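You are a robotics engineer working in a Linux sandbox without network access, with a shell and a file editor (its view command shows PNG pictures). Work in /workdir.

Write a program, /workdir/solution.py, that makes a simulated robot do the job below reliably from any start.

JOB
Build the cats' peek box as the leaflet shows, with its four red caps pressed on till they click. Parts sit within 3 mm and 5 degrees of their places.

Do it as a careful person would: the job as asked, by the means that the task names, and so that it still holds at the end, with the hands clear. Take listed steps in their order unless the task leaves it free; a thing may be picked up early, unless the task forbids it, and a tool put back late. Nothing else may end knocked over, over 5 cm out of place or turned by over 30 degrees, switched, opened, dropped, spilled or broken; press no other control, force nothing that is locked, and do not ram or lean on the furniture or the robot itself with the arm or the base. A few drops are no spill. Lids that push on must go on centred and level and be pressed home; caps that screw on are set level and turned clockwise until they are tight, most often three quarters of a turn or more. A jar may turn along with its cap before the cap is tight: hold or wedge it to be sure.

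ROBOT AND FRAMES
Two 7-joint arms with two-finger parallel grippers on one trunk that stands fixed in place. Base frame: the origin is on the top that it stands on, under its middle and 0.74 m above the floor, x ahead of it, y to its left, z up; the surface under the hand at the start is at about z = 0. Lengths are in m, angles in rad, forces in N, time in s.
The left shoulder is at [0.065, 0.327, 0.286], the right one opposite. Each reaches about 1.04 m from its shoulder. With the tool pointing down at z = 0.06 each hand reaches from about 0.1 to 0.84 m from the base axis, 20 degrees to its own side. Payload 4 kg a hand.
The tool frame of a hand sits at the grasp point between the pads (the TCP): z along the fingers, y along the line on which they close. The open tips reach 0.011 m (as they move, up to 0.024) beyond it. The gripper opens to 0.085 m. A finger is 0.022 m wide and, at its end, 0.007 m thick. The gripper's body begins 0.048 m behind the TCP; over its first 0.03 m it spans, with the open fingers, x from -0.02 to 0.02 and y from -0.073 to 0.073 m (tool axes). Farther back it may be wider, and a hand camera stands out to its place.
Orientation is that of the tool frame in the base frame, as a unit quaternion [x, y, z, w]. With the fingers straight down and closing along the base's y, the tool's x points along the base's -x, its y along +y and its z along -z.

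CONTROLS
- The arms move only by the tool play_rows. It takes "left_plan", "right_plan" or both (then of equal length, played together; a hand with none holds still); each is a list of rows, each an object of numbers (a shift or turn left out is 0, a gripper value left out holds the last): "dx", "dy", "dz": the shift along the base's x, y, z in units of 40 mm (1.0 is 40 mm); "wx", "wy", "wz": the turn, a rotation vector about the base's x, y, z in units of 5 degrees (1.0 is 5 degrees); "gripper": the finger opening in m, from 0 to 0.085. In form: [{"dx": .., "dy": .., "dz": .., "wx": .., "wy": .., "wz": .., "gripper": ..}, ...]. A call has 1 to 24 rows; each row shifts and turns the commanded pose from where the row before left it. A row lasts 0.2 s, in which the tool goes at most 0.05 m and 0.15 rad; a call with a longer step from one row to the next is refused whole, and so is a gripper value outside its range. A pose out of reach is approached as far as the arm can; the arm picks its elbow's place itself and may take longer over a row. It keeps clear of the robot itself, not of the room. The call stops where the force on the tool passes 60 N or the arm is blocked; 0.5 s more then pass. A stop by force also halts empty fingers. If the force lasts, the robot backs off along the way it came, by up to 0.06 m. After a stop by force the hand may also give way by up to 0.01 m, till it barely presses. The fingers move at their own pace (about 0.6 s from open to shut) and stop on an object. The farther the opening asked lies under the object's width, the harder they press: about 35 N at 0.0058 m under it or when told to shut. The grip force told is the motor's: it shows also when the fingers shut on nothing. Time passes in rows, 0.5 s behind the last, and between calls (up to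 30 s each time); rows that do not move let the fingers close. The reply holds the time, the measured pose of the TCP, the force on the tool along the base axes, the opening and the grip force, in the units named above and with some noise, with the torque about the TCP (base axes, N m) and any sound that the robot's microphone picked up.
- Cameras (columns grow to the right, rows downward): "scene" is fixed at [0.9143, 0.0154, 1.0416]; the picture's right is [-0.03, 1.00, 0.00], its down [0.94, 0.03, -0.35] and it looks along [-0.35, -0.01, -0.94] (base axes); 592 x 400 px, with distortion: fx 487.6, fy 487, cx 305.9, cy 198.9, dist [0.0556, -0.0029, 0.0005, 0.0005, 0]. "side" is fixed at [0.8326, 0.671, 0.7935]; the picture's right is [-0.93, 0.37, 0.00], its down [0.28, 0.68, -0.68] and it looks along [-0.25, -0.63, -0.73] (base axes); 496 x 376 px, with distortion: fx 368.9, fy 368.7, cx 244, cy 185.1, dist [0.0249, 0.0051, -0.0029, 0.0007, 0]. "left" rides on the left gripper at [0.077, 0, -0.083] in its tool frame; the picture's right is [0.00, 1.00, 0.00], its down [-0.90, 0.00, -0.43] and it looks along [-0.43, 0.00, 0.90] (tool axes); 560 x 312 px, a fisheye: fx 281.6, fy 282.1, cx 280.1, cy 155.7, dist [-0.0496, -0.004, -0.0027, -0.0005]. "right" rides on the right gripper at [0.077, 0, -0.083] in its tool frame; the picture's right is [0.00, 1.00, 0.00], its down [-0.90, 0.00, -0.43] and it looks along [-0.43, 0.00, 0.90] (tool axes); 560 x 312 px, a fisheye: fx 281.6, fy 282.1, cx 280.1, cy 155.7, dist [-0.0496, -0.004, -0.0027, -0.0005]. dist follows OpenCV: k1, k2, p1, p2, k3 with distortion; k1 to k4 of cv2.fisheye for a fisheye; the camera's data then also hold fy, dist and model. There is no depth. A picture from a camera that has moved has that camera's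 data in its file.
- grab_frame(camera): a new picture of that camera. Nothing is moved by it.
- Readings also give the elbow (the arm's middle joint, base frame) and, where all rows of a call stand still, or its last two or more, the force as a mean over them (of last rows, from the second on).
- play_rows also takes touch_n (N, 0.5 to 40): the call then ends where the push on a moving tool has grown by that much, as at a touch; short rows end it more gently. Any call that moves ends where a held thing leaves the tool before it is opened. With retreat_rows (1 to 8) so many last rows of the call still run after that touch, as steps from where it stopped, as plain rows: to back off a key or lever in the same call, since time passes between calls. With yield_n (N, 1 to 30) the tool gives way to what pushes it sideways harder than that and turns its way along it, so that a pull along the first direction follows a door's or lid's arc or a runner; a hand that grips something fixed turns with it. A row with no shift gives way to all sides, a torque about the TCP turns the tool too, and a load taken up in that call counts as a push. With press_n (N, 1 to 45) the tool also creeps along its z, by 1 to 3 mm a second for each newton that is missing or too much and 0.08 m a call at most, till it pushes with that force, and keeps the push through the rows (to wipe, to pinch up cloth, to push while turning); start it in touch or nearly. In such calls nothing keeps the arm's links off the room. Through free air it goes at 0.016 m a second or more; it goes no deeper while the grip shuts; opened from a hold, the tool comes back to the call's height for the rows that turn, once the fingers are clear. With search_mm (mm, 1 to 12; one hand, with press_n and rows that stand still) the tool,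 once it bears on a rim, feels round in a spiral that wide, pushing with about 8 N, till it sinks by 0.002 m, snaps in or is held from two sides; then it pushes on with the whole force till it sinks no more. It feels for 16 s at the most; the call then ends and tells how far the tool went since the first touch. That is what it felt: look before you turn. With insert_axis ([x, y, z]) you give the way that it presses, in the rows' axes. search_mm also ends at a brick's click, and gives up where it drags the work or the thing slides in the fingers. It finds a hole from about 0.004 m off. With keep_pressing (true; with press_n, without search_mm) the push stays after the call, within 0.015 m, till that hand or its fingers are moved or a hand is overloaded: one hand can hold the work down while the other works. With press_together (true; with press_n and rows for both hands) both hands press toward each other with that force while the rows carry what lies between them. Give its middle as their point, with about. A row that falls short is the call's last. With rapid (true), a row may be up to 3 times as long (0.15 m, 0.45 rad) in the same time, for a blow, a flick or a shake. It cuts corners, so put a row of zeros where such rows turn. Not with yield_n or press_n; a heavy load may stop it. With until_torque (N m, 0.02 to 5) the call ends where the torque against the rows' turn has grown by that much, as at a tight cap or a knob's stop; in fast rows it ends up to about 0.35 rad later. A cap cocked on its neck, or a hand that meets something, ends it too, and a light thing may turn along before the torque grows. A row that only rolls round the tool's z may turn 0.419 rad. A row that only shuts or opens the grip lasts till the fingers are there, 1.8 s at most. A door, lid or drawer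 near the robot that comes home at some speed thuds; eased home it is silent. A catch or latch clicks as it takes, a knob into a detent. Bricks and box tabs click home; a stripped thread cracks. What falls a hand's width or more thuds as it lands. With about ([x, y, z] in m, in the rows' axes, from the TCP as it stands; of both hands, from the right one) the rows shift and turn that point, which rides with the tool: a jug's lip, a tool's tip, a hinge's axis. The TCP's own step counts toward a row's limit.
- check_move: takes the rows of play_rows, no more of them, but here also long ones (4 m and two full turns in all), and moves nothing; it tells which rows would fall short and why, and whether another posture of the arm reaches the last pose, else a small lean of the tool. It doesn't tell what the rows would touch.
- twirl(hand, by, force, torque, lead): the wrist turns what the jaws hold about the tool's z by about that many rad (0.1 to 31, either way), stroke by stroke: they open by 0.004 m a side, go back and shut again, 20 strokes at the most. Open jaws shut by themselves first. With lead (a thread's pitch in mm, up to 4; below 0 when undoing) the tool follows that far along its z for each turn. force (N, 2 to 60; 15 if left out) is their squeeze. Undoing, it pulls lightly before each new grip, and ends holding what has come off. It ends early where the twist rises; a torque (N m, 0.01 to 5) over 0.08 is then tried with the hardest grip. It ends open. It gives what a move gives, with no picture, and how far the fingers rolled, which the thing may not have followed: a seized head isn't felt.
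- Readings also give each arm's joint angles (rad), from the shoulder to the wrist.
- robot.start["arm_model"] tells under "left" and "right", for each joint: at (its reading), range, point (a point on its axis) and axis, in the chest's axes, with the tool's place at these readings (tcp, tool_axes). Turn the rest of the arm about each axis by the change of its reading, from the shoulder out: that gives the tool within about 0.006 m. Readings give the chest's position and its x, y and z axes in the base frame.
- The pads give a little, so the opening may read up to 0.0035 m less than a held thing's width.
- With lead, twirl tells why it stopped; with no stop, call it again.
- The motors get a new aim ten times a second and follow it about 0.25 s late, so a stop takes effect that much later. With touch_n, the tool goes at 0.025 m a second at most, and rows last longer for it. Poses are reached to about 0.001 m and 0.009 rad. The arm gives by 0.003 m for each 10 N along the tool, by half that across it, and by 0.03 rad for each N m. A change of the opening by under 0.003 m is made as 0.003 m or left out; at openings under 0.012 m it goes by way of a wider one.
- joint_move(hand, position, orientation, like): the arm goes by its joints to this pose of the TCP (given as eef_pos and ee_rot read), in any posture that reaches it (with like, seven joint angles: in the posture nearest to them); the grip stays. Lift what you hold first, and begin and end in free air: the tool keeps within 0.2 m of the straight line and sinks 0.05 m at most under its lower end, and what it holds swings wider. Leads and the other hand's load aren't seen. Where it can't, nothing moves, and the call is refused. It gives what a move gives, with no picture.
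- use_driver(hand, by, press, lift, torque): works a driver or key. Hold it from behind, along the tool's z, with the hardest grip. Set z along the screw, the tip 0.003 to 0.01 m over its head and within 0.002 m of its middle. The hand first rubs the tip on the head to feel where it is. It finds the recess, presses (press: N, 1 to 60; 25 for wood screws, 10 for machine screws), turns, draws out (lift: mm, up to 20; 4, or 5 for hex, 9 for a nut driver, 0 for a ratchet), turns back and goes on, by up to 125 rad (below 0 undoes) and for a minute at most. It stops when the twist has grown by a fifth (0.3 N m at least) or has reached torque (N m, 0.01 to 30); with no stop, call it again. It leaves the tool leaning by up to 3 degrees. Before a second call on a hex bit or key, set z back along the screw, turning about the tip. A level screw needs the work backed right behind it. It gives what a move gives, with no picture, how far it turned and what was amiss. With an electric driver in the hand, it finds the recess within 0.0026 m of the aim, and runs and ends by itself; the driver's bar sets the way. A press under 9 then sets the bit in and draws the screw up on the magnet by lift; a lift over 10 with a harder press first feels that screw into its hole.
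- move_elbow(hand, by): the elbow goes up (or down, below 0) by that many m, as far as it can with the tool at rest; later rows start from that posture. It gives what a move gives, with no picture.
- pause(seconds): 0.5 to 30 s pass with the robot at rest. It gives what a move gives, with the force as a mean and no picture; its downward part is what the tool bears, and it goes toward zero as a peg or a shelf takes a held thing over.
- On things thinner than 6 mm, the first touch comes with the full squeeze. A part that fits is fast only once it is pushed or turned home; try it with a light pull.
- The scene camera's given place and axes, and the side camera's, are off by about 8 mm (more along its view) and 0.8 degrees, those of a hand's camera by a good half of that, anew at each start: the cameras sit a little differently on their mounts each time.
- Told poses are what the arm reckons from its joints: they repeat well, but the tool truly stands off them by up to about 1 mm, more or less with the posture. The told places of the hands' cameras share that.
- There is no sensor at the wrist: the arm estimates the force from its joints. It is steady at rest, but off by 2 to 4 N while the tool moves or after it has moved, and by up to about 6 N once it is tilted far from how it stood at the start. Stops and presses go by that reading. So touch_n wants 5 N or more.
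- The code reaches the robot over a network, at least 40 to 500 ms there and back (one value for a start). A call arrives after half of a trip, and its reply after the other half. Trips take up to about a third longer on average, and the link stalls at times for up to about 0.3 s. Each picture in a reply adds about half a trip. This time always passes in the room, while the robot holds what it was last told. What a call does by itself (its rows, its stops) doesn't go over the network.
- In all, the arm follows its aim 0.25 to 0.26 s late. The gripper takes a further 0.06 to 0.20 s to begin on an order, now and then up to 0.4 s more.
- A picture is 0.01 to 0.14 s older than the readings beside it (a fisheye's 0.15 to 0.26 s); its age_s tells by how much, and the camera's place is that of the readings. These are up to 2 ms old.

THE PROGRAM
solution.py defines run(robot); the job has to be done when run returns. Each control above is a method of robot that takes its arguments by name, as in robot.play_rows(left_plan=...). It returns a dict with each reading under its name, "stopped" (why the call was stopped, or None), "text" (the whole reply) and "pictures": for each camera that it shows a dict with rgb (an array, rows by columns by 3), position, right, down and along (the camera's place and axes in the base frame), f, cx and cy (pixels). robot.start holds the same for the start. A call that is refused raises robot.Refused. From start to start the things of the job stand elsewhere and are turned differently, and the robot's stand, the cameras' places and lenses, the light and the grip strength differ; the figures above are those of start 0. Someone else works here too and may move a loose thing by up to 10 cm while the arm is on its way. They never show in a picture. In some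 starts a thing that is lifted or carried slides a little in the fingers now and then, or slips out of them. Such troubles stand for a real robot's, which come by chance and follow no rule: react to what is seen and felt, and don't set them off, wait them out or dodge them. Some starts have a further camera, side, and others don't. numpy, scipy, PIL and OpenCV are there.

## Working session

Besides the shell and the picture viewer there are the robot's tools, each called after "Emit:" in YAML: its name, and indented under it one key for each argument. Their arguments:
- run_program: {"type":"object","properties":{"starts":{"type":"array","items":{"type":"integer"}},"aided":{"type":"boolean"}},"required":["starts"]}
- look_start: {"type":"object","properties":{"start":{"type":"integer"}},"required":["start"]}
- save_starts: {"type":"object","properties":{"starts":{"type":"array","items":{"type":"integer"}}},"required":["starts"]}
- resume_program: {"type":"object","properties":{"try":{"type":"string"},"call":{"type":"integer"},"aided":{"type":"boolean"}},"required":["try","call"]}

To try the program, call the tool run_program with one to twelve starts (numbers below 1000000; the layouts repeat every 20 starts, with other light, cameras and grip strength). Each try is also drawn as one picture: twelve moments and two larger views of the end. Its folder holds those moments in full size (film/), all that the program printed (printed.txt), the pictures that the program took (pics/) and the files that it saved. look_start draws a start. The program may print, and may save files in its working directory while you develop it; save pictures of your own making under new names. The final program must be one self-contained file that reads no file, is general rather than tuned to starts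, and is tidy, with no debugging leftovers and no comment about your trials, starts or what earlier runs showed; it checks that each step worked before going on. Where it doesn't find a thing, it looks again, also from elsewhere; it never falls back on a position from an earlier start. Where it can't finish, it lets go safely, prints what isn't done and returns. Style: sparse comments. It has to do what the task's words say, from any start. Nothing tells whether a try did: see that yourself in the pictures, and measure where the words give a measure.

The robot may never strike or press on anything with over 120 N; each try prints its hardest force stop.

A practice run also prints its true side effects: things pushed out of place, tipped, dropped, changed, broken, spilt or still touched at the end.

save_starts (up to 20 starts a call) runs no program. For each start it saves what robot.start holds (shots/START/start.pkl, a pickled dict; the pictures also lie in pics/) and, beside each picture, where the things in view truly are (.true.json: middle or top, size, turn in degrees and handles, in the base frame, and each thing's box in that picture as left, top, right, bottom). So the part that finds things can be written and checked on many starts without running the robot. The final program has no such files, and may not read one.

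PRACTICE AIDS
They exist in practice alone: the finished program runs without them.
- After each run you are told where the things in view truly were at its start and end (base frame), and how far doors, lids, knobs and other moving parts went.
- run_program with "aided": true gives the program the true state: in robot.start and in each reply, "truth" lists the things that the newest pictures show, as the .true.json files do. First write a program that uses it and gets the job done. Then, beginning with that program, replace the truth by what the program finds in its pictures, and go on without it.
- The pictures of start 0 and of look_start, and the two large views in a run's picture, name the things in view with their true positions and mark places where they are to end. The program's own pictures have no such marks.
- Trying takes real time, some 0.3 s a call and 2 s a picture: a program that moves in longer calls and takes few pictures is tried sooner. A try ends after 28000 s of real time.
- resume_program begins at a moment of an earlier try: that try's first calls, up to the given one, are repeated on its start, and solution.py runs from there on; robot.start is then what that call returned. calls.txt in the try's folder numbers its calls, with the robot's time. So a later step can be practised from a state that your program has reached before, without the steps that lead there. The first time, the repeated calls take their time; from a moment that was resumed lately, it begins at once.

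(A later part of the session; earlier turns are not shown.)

View /workdir/m0.png

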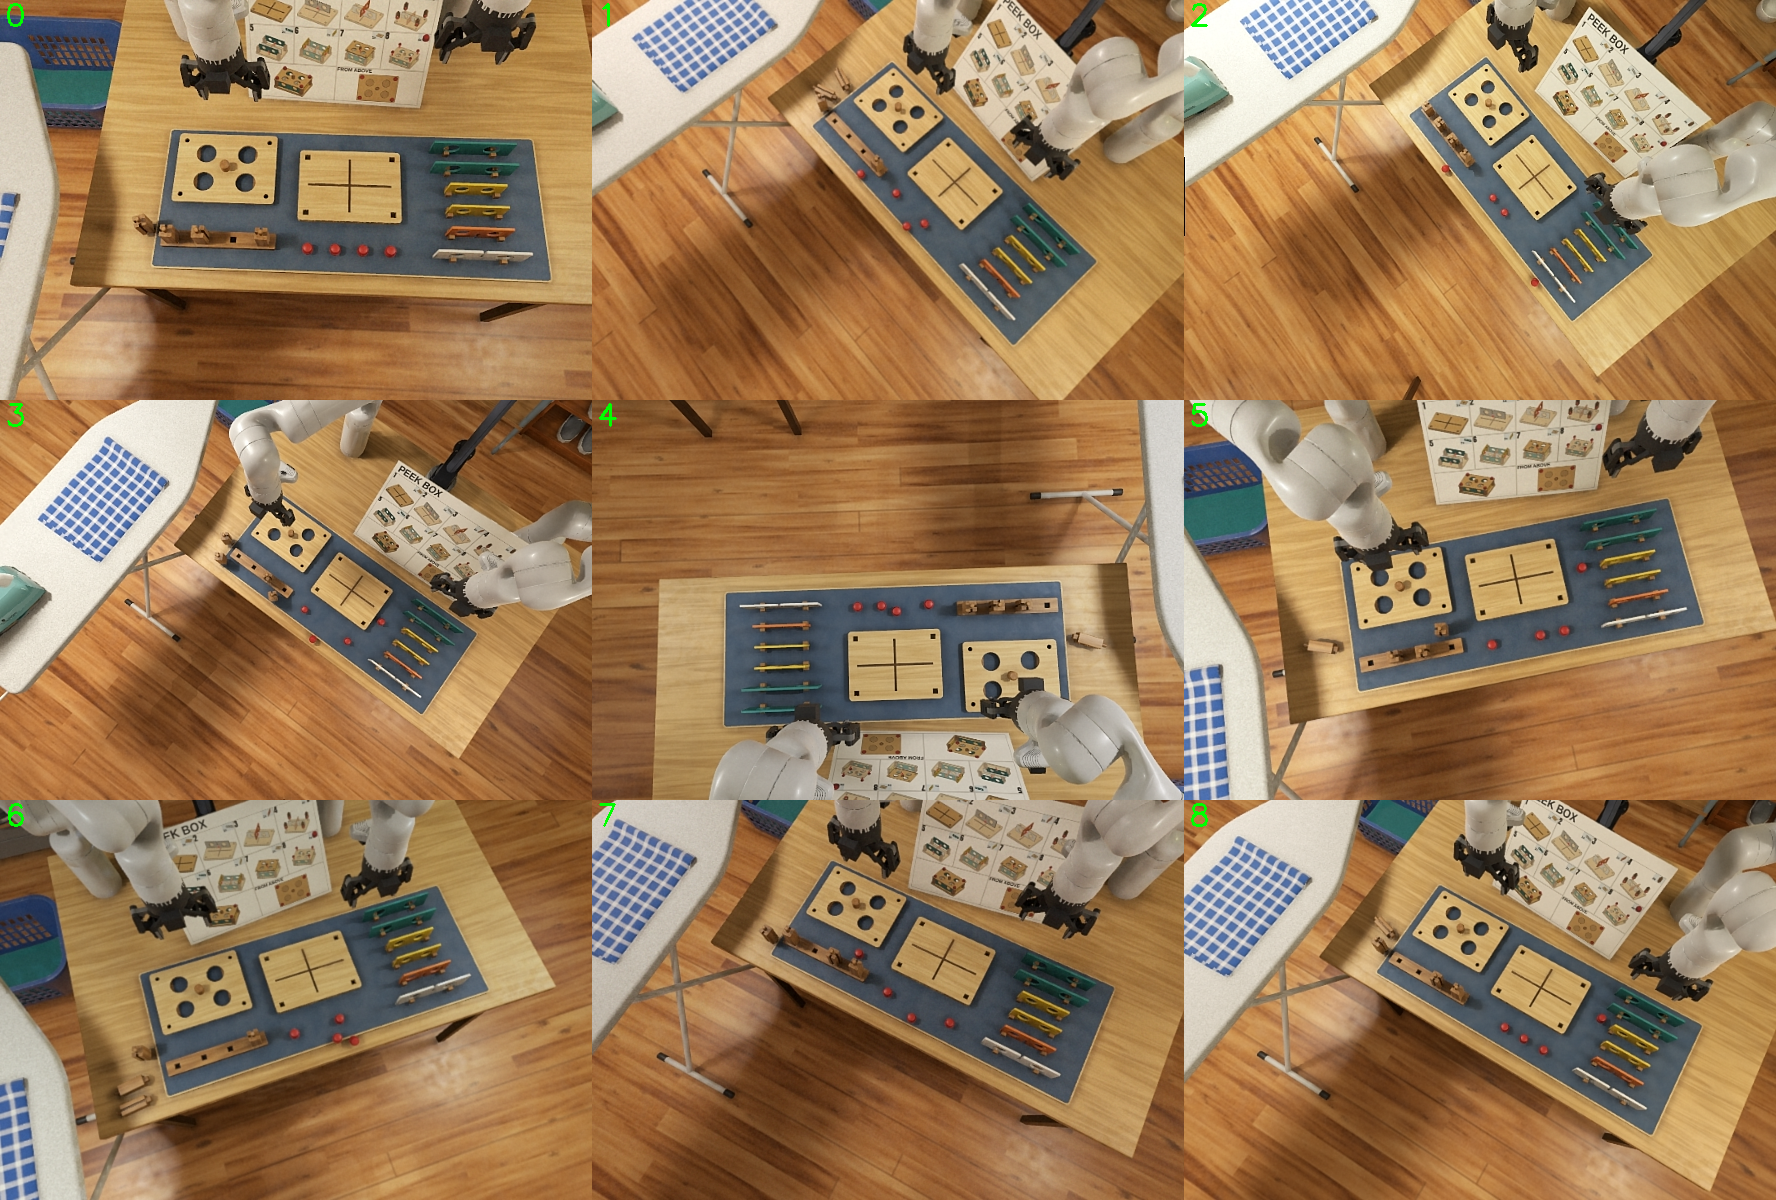

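```bash
cd /workdir; grep -v -e wall -e divider all.txt | sed 's/\[0.026, 0.026, 0.084\]//; s/\[0.024, 0.024, 0.02\]//; s/\[0.23, 0.17, 0.03\]//' | cut -c1-70 | tail -n +56; grep -e 'long divider' -e 'short divider' all.txt
```

```text
--- 5 ['scene', 'right', 'left', 'side'] [0.411, 0.2065, 0.3575] [0.47
   corner post [0.572, -0.519, 0.013]  164.0 90
   corner post [0.635, -0.339, 0.053]  90.0 0
   corner post [0.635, -0.273, 0.053]  0.0 0
   corner post [0.593, -0.221, 0.052]  -97.0 0
   peek box leaflet [0.186, 0.037, 0.133] [0.42, 0.193, 0.265] 84.0 0
   peek box lid [0.465, -0.305, 0.033]  90.0 0
   post cap [0.648, -0.11, 0.02]  90.0 0
   post cap [0.502, 0.147, 0.02]  -112.0 0
   post cap [0.648, 0.01, 0.02]  90.0 0
   post cap [0.648, 0.07, 0.02]  90.0 0
--- 6 ['scene', 'right', 'left', 'side'] [0.4632, 0.2845, 0.2498] [0.4
   corner post [0.582, -0.325, 0.042]  -102.0 0
   corner post [0.693, -0.374, 0.013]  -174.0 90
   corner post [0.645, -0.37, 0.013]  -172.0 90
   corner post [0.635, -0.057, 0.053]  180.0 0
   peek box floor [0.5, 0.13, 0.018] [0.23, 0.17, 0.016] 90.0 0
   peek box lid [0.465, -0.155, 0.033]  90.0 0
   post cap [0.648, 0.04, 0.02]  90.0 0
   post cap [0.693, 0.138, 0.02]  -175.0 0
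   post cap [0.648, 0.16, 0.02]  90.0 0
   post cap [0.713, 0.177, 0.014]  2.0 29
--- 7 ['scene', 'right', 'left', 'side'] [0.433, 0.1557, 0.2669] [0.49
   corner post [0.635, -0.405, 0.053]  -180.0 0
   corner post [0.655, -0.465, 0.042]  -95.0 0
   corner post [0.635, -0.273, 0.053]  0.0 0
   corner post [0.635, -0.207, 0.053]  -180.0 0
   peek box floor [0.5, -0.02, 0.018] [0.23, 0.17, 0.016] 90.0 0
   peek box lid [0.465, -0.305, 0.033]  90.0 0
   post cap [0.648, -0.11, 0.02]  90.0 0
   post cap [0.681, -0.023, 0.02]  -179.0 0
   post cap [0.587, -0.23, 0.02]  115.0 0
   post cap [0.648, 0.07, 0.02]  90.0 0
--- 8 ['scene', 'right', 'left', 'side'] [0.456, 0.2957, 0.2748] [0.44
   corner post [0.568, -0.405, 0.013]  -16.0 90
   corner post [0.628, -0.371, 0.042]  86.0 0
   corner post [0.635, -0.173, 0.053]  0.0 0
   corner post [0.635, -0.107, 0.053]  -180.0 0
   peek box floor [0.5, 0.08, 0.018] [0.23, 0.17, 0.016] 90.0 0
   peek box lid [0.465, -0.205, 0.033]  90.0 0
   post cap [0.49, 0.264, 0.02]  -93.0 0
   post cap [0.648, 0.05, 0.02]  90.0 0
   post cap [0.648, 0.11, 0.02]  90.0 0
   post cap [0.648, 0.17, 0.02]  90.0 0
--- 9 ['scene', 'right', 'left', 'side'] [0.4372, 0.1418, 0.3508] [0.4
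   corner post [0.635, -0.405, 0.053]  180.0 0
   corner post [0.616, -0.467, 0.042]  11.0 0
   corner post [0.561, -0.473, 0.042]  -44.0 0
   corner post [0.635, -0.207, 0.053]  180.0 0
   peek box leaflet [0.206, 0.064, 0.133] [0.42, 0.193, 0.265] 88.0 0
   peek box lid [0.465, -0.305, 0.033]  90.0 0
   post cap [0.648, -0.11, 0.02]  90.0 0
   post cap [0.626, -0.031, 0.02]  6.0 0
   post cap [0.733, 0.213, 0.01]  -157.0 180
   post cap [0.712, 0.185, 0.014]  142.0 30
--- 10 ['scene', 'right', 'left', 'side'] [0.377, 0.261, 0.3306] [0.44
   corner post [0.585, -0.322, 0.052]  -169.0 0
   corner post [0.635, -0.239, 0.053]  90.0 0
   corner post [0.602, -0.367, 0.042]  -103.0 0
   corner post [0.635, -0.107, 0.053]  -180.0 0
   peek box leaflet [0.199, -0.046, 0.133] [0.42, 0.193, 0.265] 81.0 0
   peek box lid [0.465, -0.205, 0.033]  90.0 0
   post cap [0.687, -0.12, 0.02]  57.0 0
   post cap [0.482, 0.235, 0.02]  -149.0 0
   post cap [0.67, 0.076, 0.02]  137.0 0
   post cap [0.648, 0.17, 0.02]  90.0 0
--- 11 ['scene', 'right', 'left', 'side'] [0.5083, 0.1925, 0.2779] [0.
   corner post [0.567, -0.521, 0.013]  -166.0 90
   corner post [0.671, -0.474, 0.042]  142.0 0
   corner post [0.635, -0.273, 0.053]  0.0 0
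   corner post [0.635, -0.207, 0.053]  180.0 0
   peek box floor [0.5, -0.02, 0.018] [0.23, 0.17, 0.016] 90.0 0
   peek box lid [0.405, -0.341, 0.031]  3.0 4
   post cap [0.648, -0.11, 0.02]  90.0 0
   post cap [0.648, -0.05, 0.02]  90.0 0
   post cap [0.648, 0.01, 0.02]  90.0 0
   post cap [0.648, 0.07, 0.02]  90.0 0
--- 12 ['scene', 'right', 'left', 'side'] [0.4193, 0.1909, 0.3449] [0.
   corner post [0.582, -0.469, 0.042]  -12.0 0
   corner post [0.635, -0.339, 0.053]  90.0 0
   corner post [0.635, -0.273, 0.053]  0.0 0
   corner post [0.69, -0.226, 0.052]  179.0 0
   peek box floor [0.5, -0.02, 0.018] [0.23, 0.17, 0.016] 90.0 0
   peek box lid [0.465, -0.305, 0.033]  90.0 0
   post cap [0.648, -0.11, 0.02]  90.0 0
   post cap [0.512, 0.126, 0.02]  45.0 0
   post cap [0.712, -0.021, 0.014]  -72.0 33
   post cap [0.648, 0.07, 0.02]  90.0 0
--- 13 ['scene', 'right', 'left', 'side'] [0.5153, 0.3571, 0.2772] [0.
   corner post [0.519, -0.409, 0.013]  -5.0 90
   corner post [0.635, -0.239, 0.053]  90.0 0
   corner post [0.635, -0.173, 0.053]  0.0 0
   corner post [0.709, 0.165, 0.042]  -86.0 0
   peek box floor [0.5, 0.08, 0.018] [0.23, 0.17, 0.016] 90.0 0
   peek box lid [0.405, -0.275, 0.033]  90.0 0
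   post cap [0.577, -0.126, 0.02]  -104.0 0
   post cap [0.648, 0.05, 0.02]  90.0 0
   post cap [0.696, 0.078, 0.02]  -130.0 0
   post cap [0.651, 0.09, 0.02]  -177.0 0
--- 14 ['scene', 'right', 'left', 'side'] [0.4277, 0.1689, 0.2587] [0.
   corner post [0.627, -0.511, 0.013]  -143.0 90
   corner post [0.671, -0.468, 0.042]  178.0 0
   corner post [0.635, -0.273, 0.053]  0.0 0
   corner post [0.635, -0.207, 0.053]  -180.0 0
   peek box leaflet [0.222, 0.024, 0.133] [0.42, 0.193, 0.265] 84.0 0
   peek box lid [0.437, -0.347, 0.033]  92.0 0
   post cap [0.648, -0.11, 0.02]  90.0 0
   post cap [0.685, -0.221, 0.02]  176.0 0
   post cap [0.648, 0.01, 0.02]  90.0 0
   post cap [0.648, 0.07, 0.02]  90.0 0
--- 15 ['scene', 'right', 'left', 'side'] [0.4343, 0.1514, 0.274] [0.4
   corner post [0.625, -0.435, 0.052]  75.0 0
   corner post [0.567, -0.523, 0.013]  -161.0 90
   corner post [0.585, -0.273, 0.053]  0.0 0
   corner post [0.585, -0.207, 0.053]  -180.0 0
   peek box floor [0.45, -0.02, 0.018] [0.23, 0.17, 0.016] 90.0 0
   peek box lid [0.415, -0.305, 0.033]  90.0 0
   post cap [0.598, -0.11, 0.02]  90.0 0
   post cap [0.598, -0.05, 0.02]  90.0 0
   post cap [0.598, 0.01, 0.02]  90.0 0
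   post cap [0.598, 0.07, 0.02]  90.0 0
--- 16 ['scene', 'right', 'left', 'side'] [0.4264, 0.3374, 0.3085] [0.
   corner post [0.553, -0.274, 0.042]  -101.0 0
   corner post [0.599, -0.315, 0.013]  152.0 90
   corner post [0.635, -0.073, 0.053]  0.0 0
   corner post [0.595, -0.024, 0.052]  -168.0 0
   peek box floor [0.5, 0.18, 0.018] [0.23, 0.17, 0.016] 90.0 0
   peek box lid [0.465, -0.105, 0.033]  90.0 0
   post cap [0.511, 0.347, 0.02]  -29.0 0
   post cap [0.648, 0.15, 0.02]  90.0 0
   post cap [0.648, 0.21, 0.02]  90.0 0
   post cap [0.648, 0.27, 0.02]  90.0 0
--- 17 ['scene', 'right', 'left', 'side'] [0.4075, 0.2135, 0.3254] [0.
   corner post [0.59, -0.329, 0.052]  67.0 0
   corner post [0.677, -0.322, 0.052]  -16.0 0
   corner post [0.635, -0.173, 0.053]  0.0 0
   corner post [0.635, -0.107, 0.053]  180.0 0
   peek box floor [0.5, 0.08, 0.018] [0.23, 0.17, 0.016] 90.0 0
   peek box lid [0.465, -0.205, 0.033]  90.0 0
   post cap [0.691, 0.068, 0.02]  -91.0 0
   post cap [0.648, 0.05, 0.02]  90.0 0
   post cap [0.648, 0.11, 0.02]  90.0 0
   post cap [0.519, 0.253, 0.02]  121.0 0
--- 18 ['scene', 'right', 'left', 'side'] [0.4355, 0.1478, 0.3101] [0.
   corner post [0.672, -0.447, 0.052]  -52.0 0
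   corner post [0.635, -0.339, 0.053]  90.0 0
   corner post [0.578, -0.524, 0.013]  161.0 90
   corner post [0.692, -0.221, 0.052]  130.0 0
   peek box leaflet [0.204, 0.036, 0.133] [0.42, 0.193, 0.265] 96.0 0
   peek box lid [0.465, -0.305, 0.033]  90.0 0
   post cap [0.697, -0.02, 0.02]  -89.0 0
   post cap [0.591, -0.227, 0.02]  149.0 0
   post cap [0.648, -0.025, 0.02]  -177.0 0
   post cap [0.648, 0.07, 0.02]  90.0 0
--- 19 ['scene', 'right', 'left', 'side'] [0.4143, 0.1998, 0.2742] [0.
   corner post [0.58, -0.372, 0.042]  -130.0 0
   corner post [0.635, -0.239, 0.053]  90.0 0
   corner post [0.635, -0.173, 0.053]  0.0 0
   corner post [0.598, -0.121, 0.052]  135.0 0
   peek box floor [0.5, 0.08, 0.018] [0.23, 0.17, 0.016] 90.0 0
   peek box lid [0.465, -0.205, 0.033]  90.0 0
   post cap [0.648, -0.01, 0.02]  90.0 0
   post cap [0.648, 0.05, 0.02]  90.0 0
   post cap [0.5, 0.254, 0.02]  -96.0 0
   post cap [0.648, 0.17, 0.02]  90.0 0
   long divider [0.655, 0.355, 0.04] [0.188, 0.005, 0.061] 90.0 0
   short divider [0.605, 0.355, 0.041] [0.128, 0.005, 0.061] 90.0 0
   long divider [0.655, 0.355, 0.04] [0.188, 0.005, 0.061] 90.0 0
   short divider [0.605, 0.355, 0.041] [0.128, 0.005, 0.061] 90.0 0
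   long divider [0.655, 0.355, 0.04] [0.188, 0.005, 0.061] 90.0 0
   short divider [0.605, 0.355, 0.041] [0.128, 0.005, 0.061] 90.0 0
   long divider [0.655, 0.255, 0.04] [0.188, 0.005, 0.061] 90.0 0
   short divider [0.605, 0.255, 0.041] [0.128, 0.005, 0.061] 90.0 0
   long divider [0.655, 0.355, 0.04] [0.188, 0.005, 0.061] 90.0 0
   short divider [0.605, 0.355, 0.041] [0.128, 0.005, 0.061] 90.0 0
   long divider [0.655, 0.255, 0.04] [0.188, 0.005, 0.061] 90.0 0
   short divider [0.605, 0.255, 0.041] [0.128, 0.005, 0.061] 90.0 0
   long divider [0.655, 0.405, 0.04] [0.188, 0.005, 0.061] 90.0 0
   short divider [0.605, 0.405, 0.041] [0.128, 0.005, 0.061] 90.0 0
   long divider [0.655, 0.255, 0.04] [0.188, 0.005, 0.061] 90.0 0
   short divider [0.605, 0.255, 0.041] [0.128, 0.005, 0.061] 90.0 0
   long divider [0.655, 0.355, 0.04] [0.188, 0.005, 0.061] 90.0 0
   short divider [0.605, 0.355, 0.041] [0.128, 0.005, 0.061] 90.0 0
   long divider [0.655, 0.255, 0.04] [0.188, 0.005, 0.061] 90.0 0
   short divider [0.605, 0.255, 0.041] [0.128, 0.005, 0.061] 90.0 0
   long divider [0.655, 0.355, 0.04] [0.188, 0.005, 0.061] 90.0 0
   short divider [0.605, 0.355, 0.041] [0.128, 0.005, 0.061] 90.0 0
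   long divider [0.655, 0.255, 0.04] [0.188, 0.005, 0.061] 90.0 0
   short divider [0.605, 0.255, 0.041] [0.128, 0.005, 0.061] 90.0 0
   long divider [0.655, 0.255, 0.04] [0.188, 0.005, 0.061] 90.0 0
   short divider [0.605, 0.255, 0.041] [0.128, 0.005, 0.061] 90.0 0
   long divider [0.655, 0.355, 0.04] [0.188, 0.005, 0.061] 90.0 0
   short divider [0.605, 0.355, 0.041] [0.128, 0.005, 0.061] 90.0 0
   long divider [0.655, 0.255, 0.04] [0.188, 0.005, 0.061] 90.0 0
   short divider [0.605, 0.255, 0.041] [0.128, 0.005, 0.061] 90.0 0
   long divider [0.605, 0.255, 0.04] [0.188, 0.005, 0.061] 90.0 0
   short divider [0.555, 0.255, 0.041] [0.128, 0.005, 0.061] 90.0 0
   long divider [0.655, 0.455, 0.04] [0.188, 0.005, 0.061] 90.0 0
   short divider [0.605, 0.455, 0.041] [0.128, 0.005, 0.061] 90.0 0
   long divider [0.655, 0.355, 0.04] [0.188, 0.005, 0.061] 90.0 0
   short divider [0.605, 0.355, 0.041] [0.128, 0.005, 0.061] 90.0 0
   long divider [0.655, 0.255, 0.04] [0.188, 0.005, 0.061] 90.0 0
   short divider [0.605, 0.255, 0.041] [0.128, 0.005, 0.061] 90.0 0
   long divider [0.655, 0.355, 0.04] [0.188, 0.005, 0.061] 90.0 0
   short divider [0.605, 0.355, 0.041] [0.128, 0.005, 0.061] 90.0 0
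```

View /workdir/m1.png

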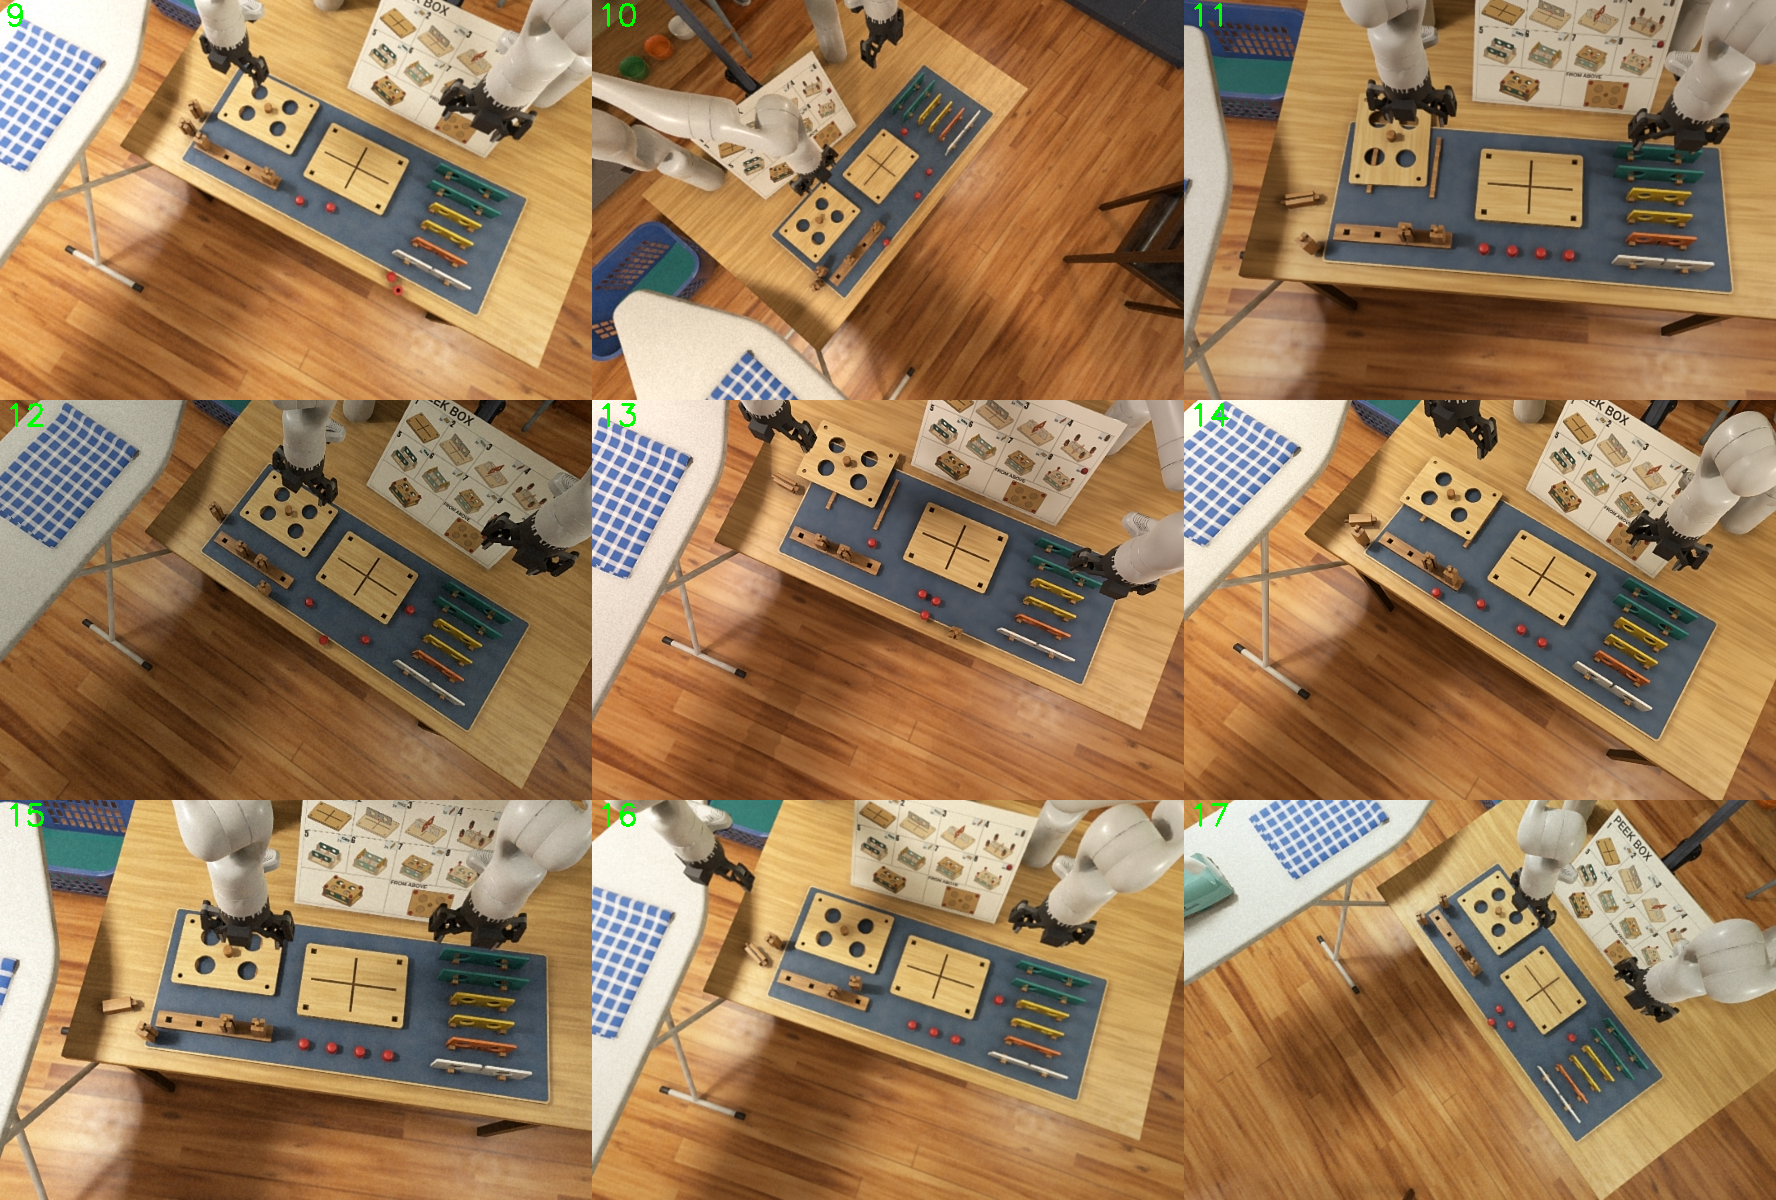

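```bash
cd /workdir; mkdir -p dev; cat > dev/base.py <<'E'
import math, json, pickle
import numpy as np, cv2
from scipy.spatial.transform import Rotation as Rot

DOWN = np.array([[-1., 0, 0], [0, 1, 0], [0, 0, -1]])
def rz(a): return Rot.from_euler('z', a, degrees=True).as_matrix()
def ry(a): return Rot.from_euler('y', a, degrees=True).as_matrix()
def rx(a): return Rot.from_euler('x', a, degrees=True).as_matrix()
class X:
    def __init__(s, robot):
        s.r = robot; s.last = dict(robot.start); s.n = 0
    def pose(s, h):
        return np.array(s.last[h + '_eef_pos']), Rot.from_quat(s.last[h + '_ee_rot']).as_matrix()
    def play(s, **k):
        r = s.r.play_rows(**k); s.last.update(r)
        if r['stopped']: print('stopped', r['stopped'])
        return r
    def go(s, h, p, R=None, grip=None, step=0.04, **k):
        p0, R0 = s.pose(h)
        if R is None: R = R0
        d = np.array(p) - p0; w = Rot.from_matrix(R @ R0.T).as_rotvec()
        n = max(1, math.ceil(np.linalg.norm(d) / step), math.ceil(np.linalg.norm(w) / 0.14))
        row = dict(zip(('dx', 'dy', 'dz', 'wx', 'wy', 'wz'), map(float, list(d / n / 0.04) + list(np.degrees(w) / n / 5))))
        if grip is not None: row['gripper'] = grip
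        while n > 0:
            r = s.play(**{h + '_plan': [row] * min(n, 24)}, **k); n -= 24
            if r['stopped']: break
        return r
    def snap(s, cam, name):
        r = s.r.grab_frame(camera=cam); s.last.update(r)
        p = r['pictures'][cam]
        cv2.imwrite(name + '.png', p['rgb'][:, :, ::-1])
        pickle.dump(r, open(name + '.pkl', 'wb'))
        return r
    def look(s, h, campos, R, name):
        s.go(h, np.array(campos) - R @ np.array([0.077, 0, -0.083]), R)
        return s.snap(h, name)
E
cat > dev/e1.py <<'E'
def run(robot):
    x = X(robot)
    r = x.go('right', [0.45, -0.15, 0.33], DOWN)
    print(r['text']); print(r.keys(), list(r['pictures']))
    r = x.go('left', [0.40, 0.45, 0.35], DOWN)
    R = ry(60) @ DOWN
    al = R @ np.array([-0.43, 0, 0.9]); print(al)
    x.go('right', [0.45, -0.1, 0.33], R)
    c = np.array([0.205, 0.04, 0.133])
    up = np.array([-0.59, 0, 0.81])
    r = x.look('right', c - al * 0.36, R, 'leaf_all')
    print(r['text'])
    for i, u in enumerate((0.07, -0.02, -0.09)):
        for j, y in enumerate((-0.1, 0.1) if i % 2 == 0 else (0.1, -0.1)):
            r = x.look('right', c + up * u + [0, y, 0] - al * 0.2, R, f'leaf_{i}_{int(y>0)}')
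            print(r['right_eef_pos'], r['right_joint angles'])
E
cat dev/base.py dev/e1.py > solution.py; grep -h -o '"name": "peek box leaflet"[^}]*}' shots/*/pics/*.true.json | sort -u | cut -c1-130 | uniq | head -30; grep -l leaflet shots/*/pics/*true.json
```

```text
"name": "peek box leaflet", "centre": [0.186, 0.037, 0.133], "size": [0.42, 0.193, 0.265], "yaw": 84.0, "tilt": 0, "foot_top_z": [
"name": "peek box leaflet", "centre": [0.199, -0.046, 0.133], "size": [0.42, 0.193, 0.265], "yaw": 81.0, "tilt": 0, "foot_top_z": 
"name": "peek box leaflet", "centre": [0.204, 0.036, 0.133], "size": [0.42, 0.193, 0.265], "yaw": 96.0, "tilt": 0, "foot_top_z": [
"name": "peek box leaflet", "centre": [0.206, 0.064, 0.133], "size": [0.42, 0.193, 0.265], "yaw": 88.0, "tilt": 0, "foot_top_z": [
"name": "peek box leaflet", "centre": [0.222, 0.024, 0.133], "size": [0.42, 0.193, 0.265], "yaw": 84.0, "tilt": 0, "foot_top_z": [
"name": "peek box leaflet", "centre": [0.227, 0.073, 0.133], "size": [0.42, 0.193, 0.265], "yaw": 91.0, "tilt": 0, "foot_top_z": [
"name": "peek box leaflet", "centre": [0.238, 0.021, 0.133], "size": [0.42, 0.193, 0.265], "yaw": 88.0, "tilt": 0, "foot_top_z": [
shots/10/pics/000_left.true.json
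shots/10/pics/000_right.true.json
shots/10/pics/000_scene.true.json
shots/10/pics/000_side.true.json
shots/14/pics/000_left.true.json
shots/14/pics/000_right.true.json
shots/14/pics/000_scene.true.json
shots/14/pics/000_side.true.json
shots/18/pics/000_left.true.json
shots/18/pics/000_right.true.json
shots/18/pics/000_scene.true.json
shots/18/pics/000_side.true.json
shots/3/pics/000_left.true.json
shots/3/pics/000_right.true.json
shots/3/pics/000_scene.true.json
shots/3/pics/000_side.true.json
shots/4/pics/000_left.true.json
shots/4/pics/000_right.true.json
shots/4/pics/000_scene.true.json
shots/4/pics/000_side.true.json
shots/5/pics/000_left.true.json
shots/5/pics/000_right.true.json
shots/5/pics/000_scene.true.json
shots/5/pics/000_side.true.json
shots/9/pics/000_left.true.json
shots/9/pics/000_right.true.json
shots/9/pics/000_scene.true.json
shots/9/pics/000_side.true.json
```

Emit:
run_program:
  starts: [0]
  aided: true

```text
start 0: the program crashed; ended at 11 s after 7 calls; force stops 0; side effects: none; picture: runs/002_start0/film.png
truly, at the start (base frame, m): corner post middle [0.635, -0.305, 0.053], turned -180.0 degrees; corner post middle [0.635, -0.239, 0.053], turned 90.0 degrees; corner post middle [0.612, -0.367, 0.042], turned -70.0 degrees; corner post middle [0.635, -0.107, 0.053], turned -180.0 degrees; long wall middle [0.455, 0.355, 0.038], turned 90.0 degrees; short wall middle [0.555, 0.355, 0.039], turned 90.0 degrees; long wall middle [0.405, 0.355, 0.038], turned 90.0 degrees; short wall middle [0.505, 0.355, 0.039], turned 90.0 degrees; long divider middle [0.655, 0.355, 0.04], turned 90.0 degrees; short divider middle [0.605, 0.355, 0.041], turned 90.0 degrees; peek box lid middle [0.465, -0.205, 0.033], turned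 90.0 degrees; post cap middle [0.648, -0.01, 0.02], turned 90.0 degrees; post cap middle [0.648, 0.05, 0.02], turned 90.0 degrees; post cap middle [0.648, 0.11, 0.02], turned 90.0 degrees; post cap middle [0.648, 0.17, 0.02], turned 90.0 degrees; peek box floor middle [0.5, 0.08, 0.018], turned 90.0 degrees
truly, at the end (base frame, m): corner post middle [0.635, -0.305, 0.053], turned -180.0 degrees; corner post middle [0.635, -0.239, 0.053], turned 90.0 degrees; corner post middle [0.612, -0.367, 0.042], turned -70.0 degrees; corner post middle [0.635, -0.107, 0.053], turned -180.0 degrees; long wall middle [0.455, 0.355, 0.038], turned 90.0 degrees; short wall middle [0.555, 0.355, 0.039], turned 90.0 degrees; long wall middle [0.405, 0.355, 0.038], turned 90.0 degrees; short wall middle [0.505, 0.355, 0.039], turned 90.0 degrees; long divider middle [0.655, 0.355, 0.04], turned 90.0 degrees; short divider middle [0.605, 0.355, 0.041], turned 90.0 degrees; peek box lid middle [0.465, -0.205, 0.033], turned 90.0 degrees; post cap middle [0.648, -0.01, 0.02], turned 90.0 degrees; post cap middle [0.648, 0.05, 0.02], turned 90.0 degrees; post cap middle [0.648, 0.11, 0.02], turned 90.0 degrees; post cap middle [0.648, 0.17, 0.02], turned 90.0 degrees; peek box leaflet middle [0.178, 0.045, 0.133], turned 88.0 degrees
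clock: 1.1
left_eef_pos: [0.3741, 0.2681, 0.3339]
left_ee_rot: [-0.001, 1.0, 0.0, 0.0]
left_contact_force: [0.1, 0.1, 0.0]
left_ft_torque: [-0.01, 0.02, 0.0]
left_grip_width: 0.0853
left_grip_force: 0.0
left_joint angles: [2.129, -0.609, 1.244, 1.77, 0.572, 1.588, 2.201]
left_elbow: [0.1931, 0.525, 0.634]
right_eef_pos: [0.4498, -0.1502, 0.3305]
right_ee_rot: [-0.001, 1.0, 0.0, 0.001]
right_contact_force: [-2.7, 2.4, 0.2]
right_ft_torque: [-0.33, -0.38, -0.02]
right_grip_width: 0.0853
right_grip_force: 0.1
right_joint angles: [-0.031, 0.358, -0.672, 1.426, 0.222, 1.433, 2.503]
right_elbow: [0.203, -0.3409, 0.6812]
right joints allow a turn about the tool's z of: [5.934, -1.222]
chest position: [-0.0, -0.0001, 0.2858]
chest axes: [[1.0, 0.0, 0.0], [0.0, 1.0, 0.0], [0.0, 0.0, 1.0]]
dict_keys(['stopped', 'text', 'clock', 'left_eef_pos', 'left_ee_rot', 'left_contact_force', 'left_ft_torque', 'left_grip_width', 'left_grip_force', 'left_joint angles', 'left_elbow', 'right_eef_pos', 'right_ee_rot', 'right_contact_force', 'right_ft_torque', 'right_grip_width', 'right_grip_force', 'right_joint angles', 'right_elbow', "right joints allow a turn about the tool's z of", 'chest position', 'chest axes', 'truth', 'pictures']) []
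[-0.56442286  0.         -0.82239092]
taken
Traceback (most recent call last):
  File "solution.py", line 53, in run
    print(r['right_eef_pos'], r['right_joint angles'])
          ~^^^^^^^^^^^^^^^^^
KeyError: 'right_eef_pos'
```

```bash
cd /workdir; ls -R runs | head -50; cat runs/002_start0/calls.txt | cut -c1-200; python3 -c "
import pickle,glob
f=glob.glob('runs/002_start0/**/leaf_all.pkl',recursive=True)+glob.glob('leaf_all.pkl');print(f)
r=pickle.load(open(f[0],'rb'));print(r.keys()); print({k:v for k,v in r['pictures']['right'].items() if k!='rgb'}); print(r['truth'])"
```

```text
runs:
002_start0

runs/002_start0:
calls.txt
film
film.png
leaf_0_0.pkl
leaf_0_0.png
leaf_all.pkl
leaf_all.png
pics
printed.txt
solution.py

runs/002_start0/film:
00_0s.png
01_0s.png
02_0s.png
03_6s.png
04_6s.png
05_6s.png
06_6s.png
07_6s.png
08_6s.png
09_11s.png
10_11s.png
11_11s.png

runs/002_start0/pics:
000_left.json
000_left.png
000_right.json
000_right.png
000_scene.json
000_scene.png
000_side.json
000_side.png
006_right.json
006_right.png
008_right.json
008_right.png
1 1.1 s play_rows
2 3.9 s play_rows
3 5.8 s play_rows
4 6.9 s play_rows
5 7.3 s grab_frame
6 9.8 s play_rows
7 10.3 s grab_frame
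['runs/002_start0/leaf_all.pkl']
dict_keys(['stopped', 'text', 'taken', 'truth', 'pictures'])
{'position': array([ 0.4295, -0.1196,  0.4408]), 'right': array([0.0015, 1.    , 0.0048]), 'down': array([ 9.918e-01, -9.000e-04, -1.277e-01]), 'along': array([-0.1277,  0.005 , -0.9918]), 'f': 281.6, 'cx': 280.1, 'cy': 155.7, 'fy': 282.1, 'dist': array([-0.0496, -0.004 , -0.0027, -0.0005]), 'model': 'fisheye', 'age_s': 0.226}
[{'name': 'corner post', 'centre': [0.635, -0.305, 0.053], 'size': [0.026, 0.026, 0.084], 'yaw': -180.0, 'tilt': 0, 'foot_top_z': [0.011, 0.095]}, {'name': 'corner post', 'centre': [0.635, -0.239, 0.053], 'size': [0.026, 0.026, 0.084], 'yaw': 90.0, 'tilt': 0, 'foot_top_z': [0.011, 0.095]}, {'name': 'corner post', 'centre': [0.612, -0.367, 0.042], 'size': [0.026, 0.026, 0.084], 'yaw': -70.0, 'tilt': 0, 'foot_top_z': [0.0, 0.084]}, {'name': 'corner post', 'centre': [0.635, -0.107, 0.053], 'size': [0.026, 0.026, 0.084], 'yaw': -180.0, 'tilt': 0, 'foot_top_z': [0.011, 0.095]}, {'name': 'long wall', 'centre': [0.455, 0.355, 0.038], 'size': [0.181, 0.005, 0.057], 'yaw': 90.0, 'tilt': 0, 'foot_top_z': [0.01, 0.067]}, {'name': 'short wall', 'centre': [0.555, 0.355, 0.039], 'size': [0.121, 0.005, 0.057], 'yaw': 90.0, 'tilt': 0, 'foot_top_z': [0.01, 0.067]}, {'name': 'long wall', 'centre': [0.405, 0.355, 0.038], 'size': [0.181, 0.005, 0.057], 'yaw': 90.0, 'tilt': 0, 'foot_top_z': [0.01, 0.067]}, {'name': 'short wall', 'centre': [0.505, 0.355, 0.039], 'size': [0.121, 0.005, 0.057], 'yaw': 90.0, 'tilt': 0, 'foot_top_z': [0.01, 0.067]}, {'name': 'long divider', 'centre': [0.655, 0.355, 0.04], 'size': [0.188, 0.005, 0.061], 'yaw': 90.0, 'tilt': 0, 'foot_top_z': [0.01, 0.071]}, {'name': 'short divider', 'centre': [0.605, 0.355, 0.041], 'size': [0.128, 0.005, 0.061], 'yaw':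 90.0, 'tilt': 0, 'foot_top_z': [0.01, 0.071]}, {'name': 'peek box lid', 'centre': [0.465, -0.205, 0.033], 'size': [0.23, 0.17, 0.03], 'yaw': 90.0, 'tilt': 0, 'foot_top_z': [0.018, 0.048]}, {'name': 'post cap', 'centre': [0.648, -0.01, 0.02], 'size': [0.024, 0.024, 0.02], 'yaw': 90.0, 'tilt': 0, 'foot_top_z': [0.01, 0.03]}, {'name': 'post cap', 'centre': [0.648, 0.05, 0.02], 'size': [0.024, 0.024, 0.02], 'yaw': 90.0, 'tilt': 0, 'foot_top_z': [0.01, 0.03]}, {'name': 'post cap', 'centre': [0.648, 0.11, 0.02], 'size': [0.024, 0.024, 0.02], 'yaw': 90.0, 'tilt': 0, 'foot_top_z': [0.01, 0.03]}, {'name': 'post cap', 'centre': [0.648, 0.17, 0.02], 'size': [0.024, 0.024, 0.02], 'yaw': 90.0, 'tilt': 0, 'foot_top_z': [0.01, 0.03]}, {'name': 'peek box floor', 'centre': [0.5, 0.08, 0.018], 'size': [0.23, 0.17, 0.016], 'yaw': 90.0, 'tilt': 0, 'foot_top_z': [0.01, 0.026]}]
```

```bash
cd /workdir; cat > dev/e1.py <<'E'
def run(robot):
    x = X(robot)
    r = x.go('right', [0.45, -0.15, 0.33], DOWN)
    r = x.go('left', [0.40, 0.45, 0.35], DOWN)
    x.go('right', [0.45, -0.15, 0.33], rz(-90) @ DOWN)
    R = rz(-179) @ DOWN
    x.go('right', [0.45, -0.15, 0.33], R)
    R = ry(15) @ R
    al = R @ np.array([-0.43, 0, 0.9]); print(al)
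    x.go('right', [0.45, -0.1, 0.33], R)
    c = np.array([0.18, 0.045, 0.133])
    up = np.array([-0.59, 0, 0.81])
    r = x.look('right', c - al * 0.33, R, 'leaf_all')
    print(x.last['right_eef_pos'], x.last['right_ee_rot'], x.last['right_joint angles'])
    for i, u in enumerate((0.07, -0.02, -0.1)):
        for j, y in enumerate((-0.1, 0.1) if i % 2 == 0 else (0.1, -0.1)):
            r = x.look('right', c + up * u + [0, y, 0] - al * 0.175, R, f'leaf_{i}_{int(y>0)}')
            print(x.last['right_eef_pos'], x.last['right_ee_rot'], x.last['right_joint angles'])
E
cat dev/base.py dev/e1.py > solution.py
```

```text
(no output)
```

Emit:
run_program:
  starts: [0]

```text
start 0: the program ran to its end; ended at 30 s after 19 calls; force stops 0; side effects: none; picture: runs/003_start0/film.png
truly, at the start (base frame, m): corner post middle [0.635, -0.305, 0.053], turned -180.0 degrees; corner post middle [0.635, -0.239, 0.053], turned 90.0 degrees; corner post middle [0.612, -0.367, 0.042], turned -70.0 degrees; corner post middle [0.635, -0.107, 0.053], turned -180.0 degrees; long wall middle [0.455, 0.355, 0.038], turned 90.0 degrees; short wall middle [0.555, 0.355, 0.039], turned 90.0 degrees; long wall middle [0.405, 0.355, 0.038], turned 90.0 degrees; short wall middle [0.505, 0.355, 0.039], turned 90.0 degrees; long divider middle [0.655, 0.355, 0.04], turned 90.0 degrees; short divider middle [0.605, 0.355, 0.041], turned 90.0 degrees; peek box lid middle [0.465, -0.205, 0.033], turned 90.0 degrees; post cap middle [0.648, -0.01, 0.02], turned 90.0 degrees; post cap middle [0.648, 0.05, 0.02], turned 90.0 degrees; post cap middle [0.648, 0.11, 0.02], turned 90.0 degrees; post cap middle [0.648, 0.17, 0.02], turned 90.0 degrees; peek box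 floor middle [0.5, 0.08, 0.018], turned 90.0 degrees
truly, at the end (base frame, m): corner post middle [0.635, -0.305, 0.053], turned -180.0 degrees; corner post middle [0.635, -0.239, 0.053], turned 90.0 degrees; corner post middle [0.612, -0.367, 0.042], turned -70.0 degrees; corner post middle [0.635, -0.107, 0.053], turned -180.0 degrees; long wall middle [0.455, 0.355, 0.038], turned 90.0 degrees; short wall middle [0.555, 0.355, 0.039], turned 90.0 degrees; long wall middle [0.405, 0.355, 0.038], turned 90.0 degrees; short wall middle [0.505, 0.355, 0.039], turned 90.0 degrees; long divider middle [0.655, 0.355, 0.04], turned 90.0 degrees; short divider middle [0.605, 0.355, 0.041], turned 90.0 degrees; peek box lid middle [0.465, -0.205, 0.033], turned 90.0 degrees; post cap middle [0.648, -0.01, 0.02], turned 90.0 degrees; post cap middle [0.648, 0.05, 0.02], turned 90.0 degrees; post cap middle [0.648, 0.11, 0.02], turned 90.0 degrees; post cap middle [0.648, 0.17, 0.02], turned 90.0 degrees; peek box leaflet middle [0.178, 0.045, 0.133], turned 88.0 degrees
[-0.64822199 -0.00750453 -0.758058  ]
[0.2983, 0.0465, 0.3219] [0.991, 0.009, -0.131, -0.001] [0.752, 0.459, -0.19, 1.258, -0.124, 1.59, -0.902]
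[0.157, -0.0562, 0.2617] [0.991, 0.009, -0.131, -0.002] [0.764, 0.12, -0.253, 1.927, -0.204, 1.243, -0.92]
[0.1559, 0.1454, 0.2625] [0.991, 0.01, -0.131, 0.0] [1.042, 0.534, -0.288, 1.344, -0.11, 1.358, -1.25]
[0.2101, 0.1444, 0.1893] [0.991, 0.01, -0.132, -0.003] [0.96, 0.641, -0.267, 1.403, -0.093, 1.213, -1.127]
[0.2096, -0.055, 0.1898] [0.992, 0.009, -0.128, -0.003] [0.656, 0.293, -0.271, 1.983, -0.15, 1.033, -0.815]
[0.2563, -0.0547, 0.1236] [0.991, 0.006, -0.13, 0.0] [0.611, 0.476, -0.23, 1.972, -0.112, 0.887, -0.737]
[0.2567, 0.1455, 0.1249] [0.991, 0.01, -0.131, 0.003] [0.93, 0.766, -0.206, 1.381, -0.094, 1.136, -1.023]
```

```bash
cd /workdir/runs/003_start0; python3 - <<'E'
import cv2,numpy as np
def L(n): return cv2.resize(cv2.imread(n+'.png')[::-1,::-1][60:,70:490],None,fx=2,fy=2,interpolation=cv2.INTER_CUBIC)
cv2.imwrite('/workdir/v.png',np.vstack([np.hstack([L(f'leaf_{i}_0'),L(f'leaf_{i}_1')]) for i in range(3)]))
E
```

```text
(no output)
```

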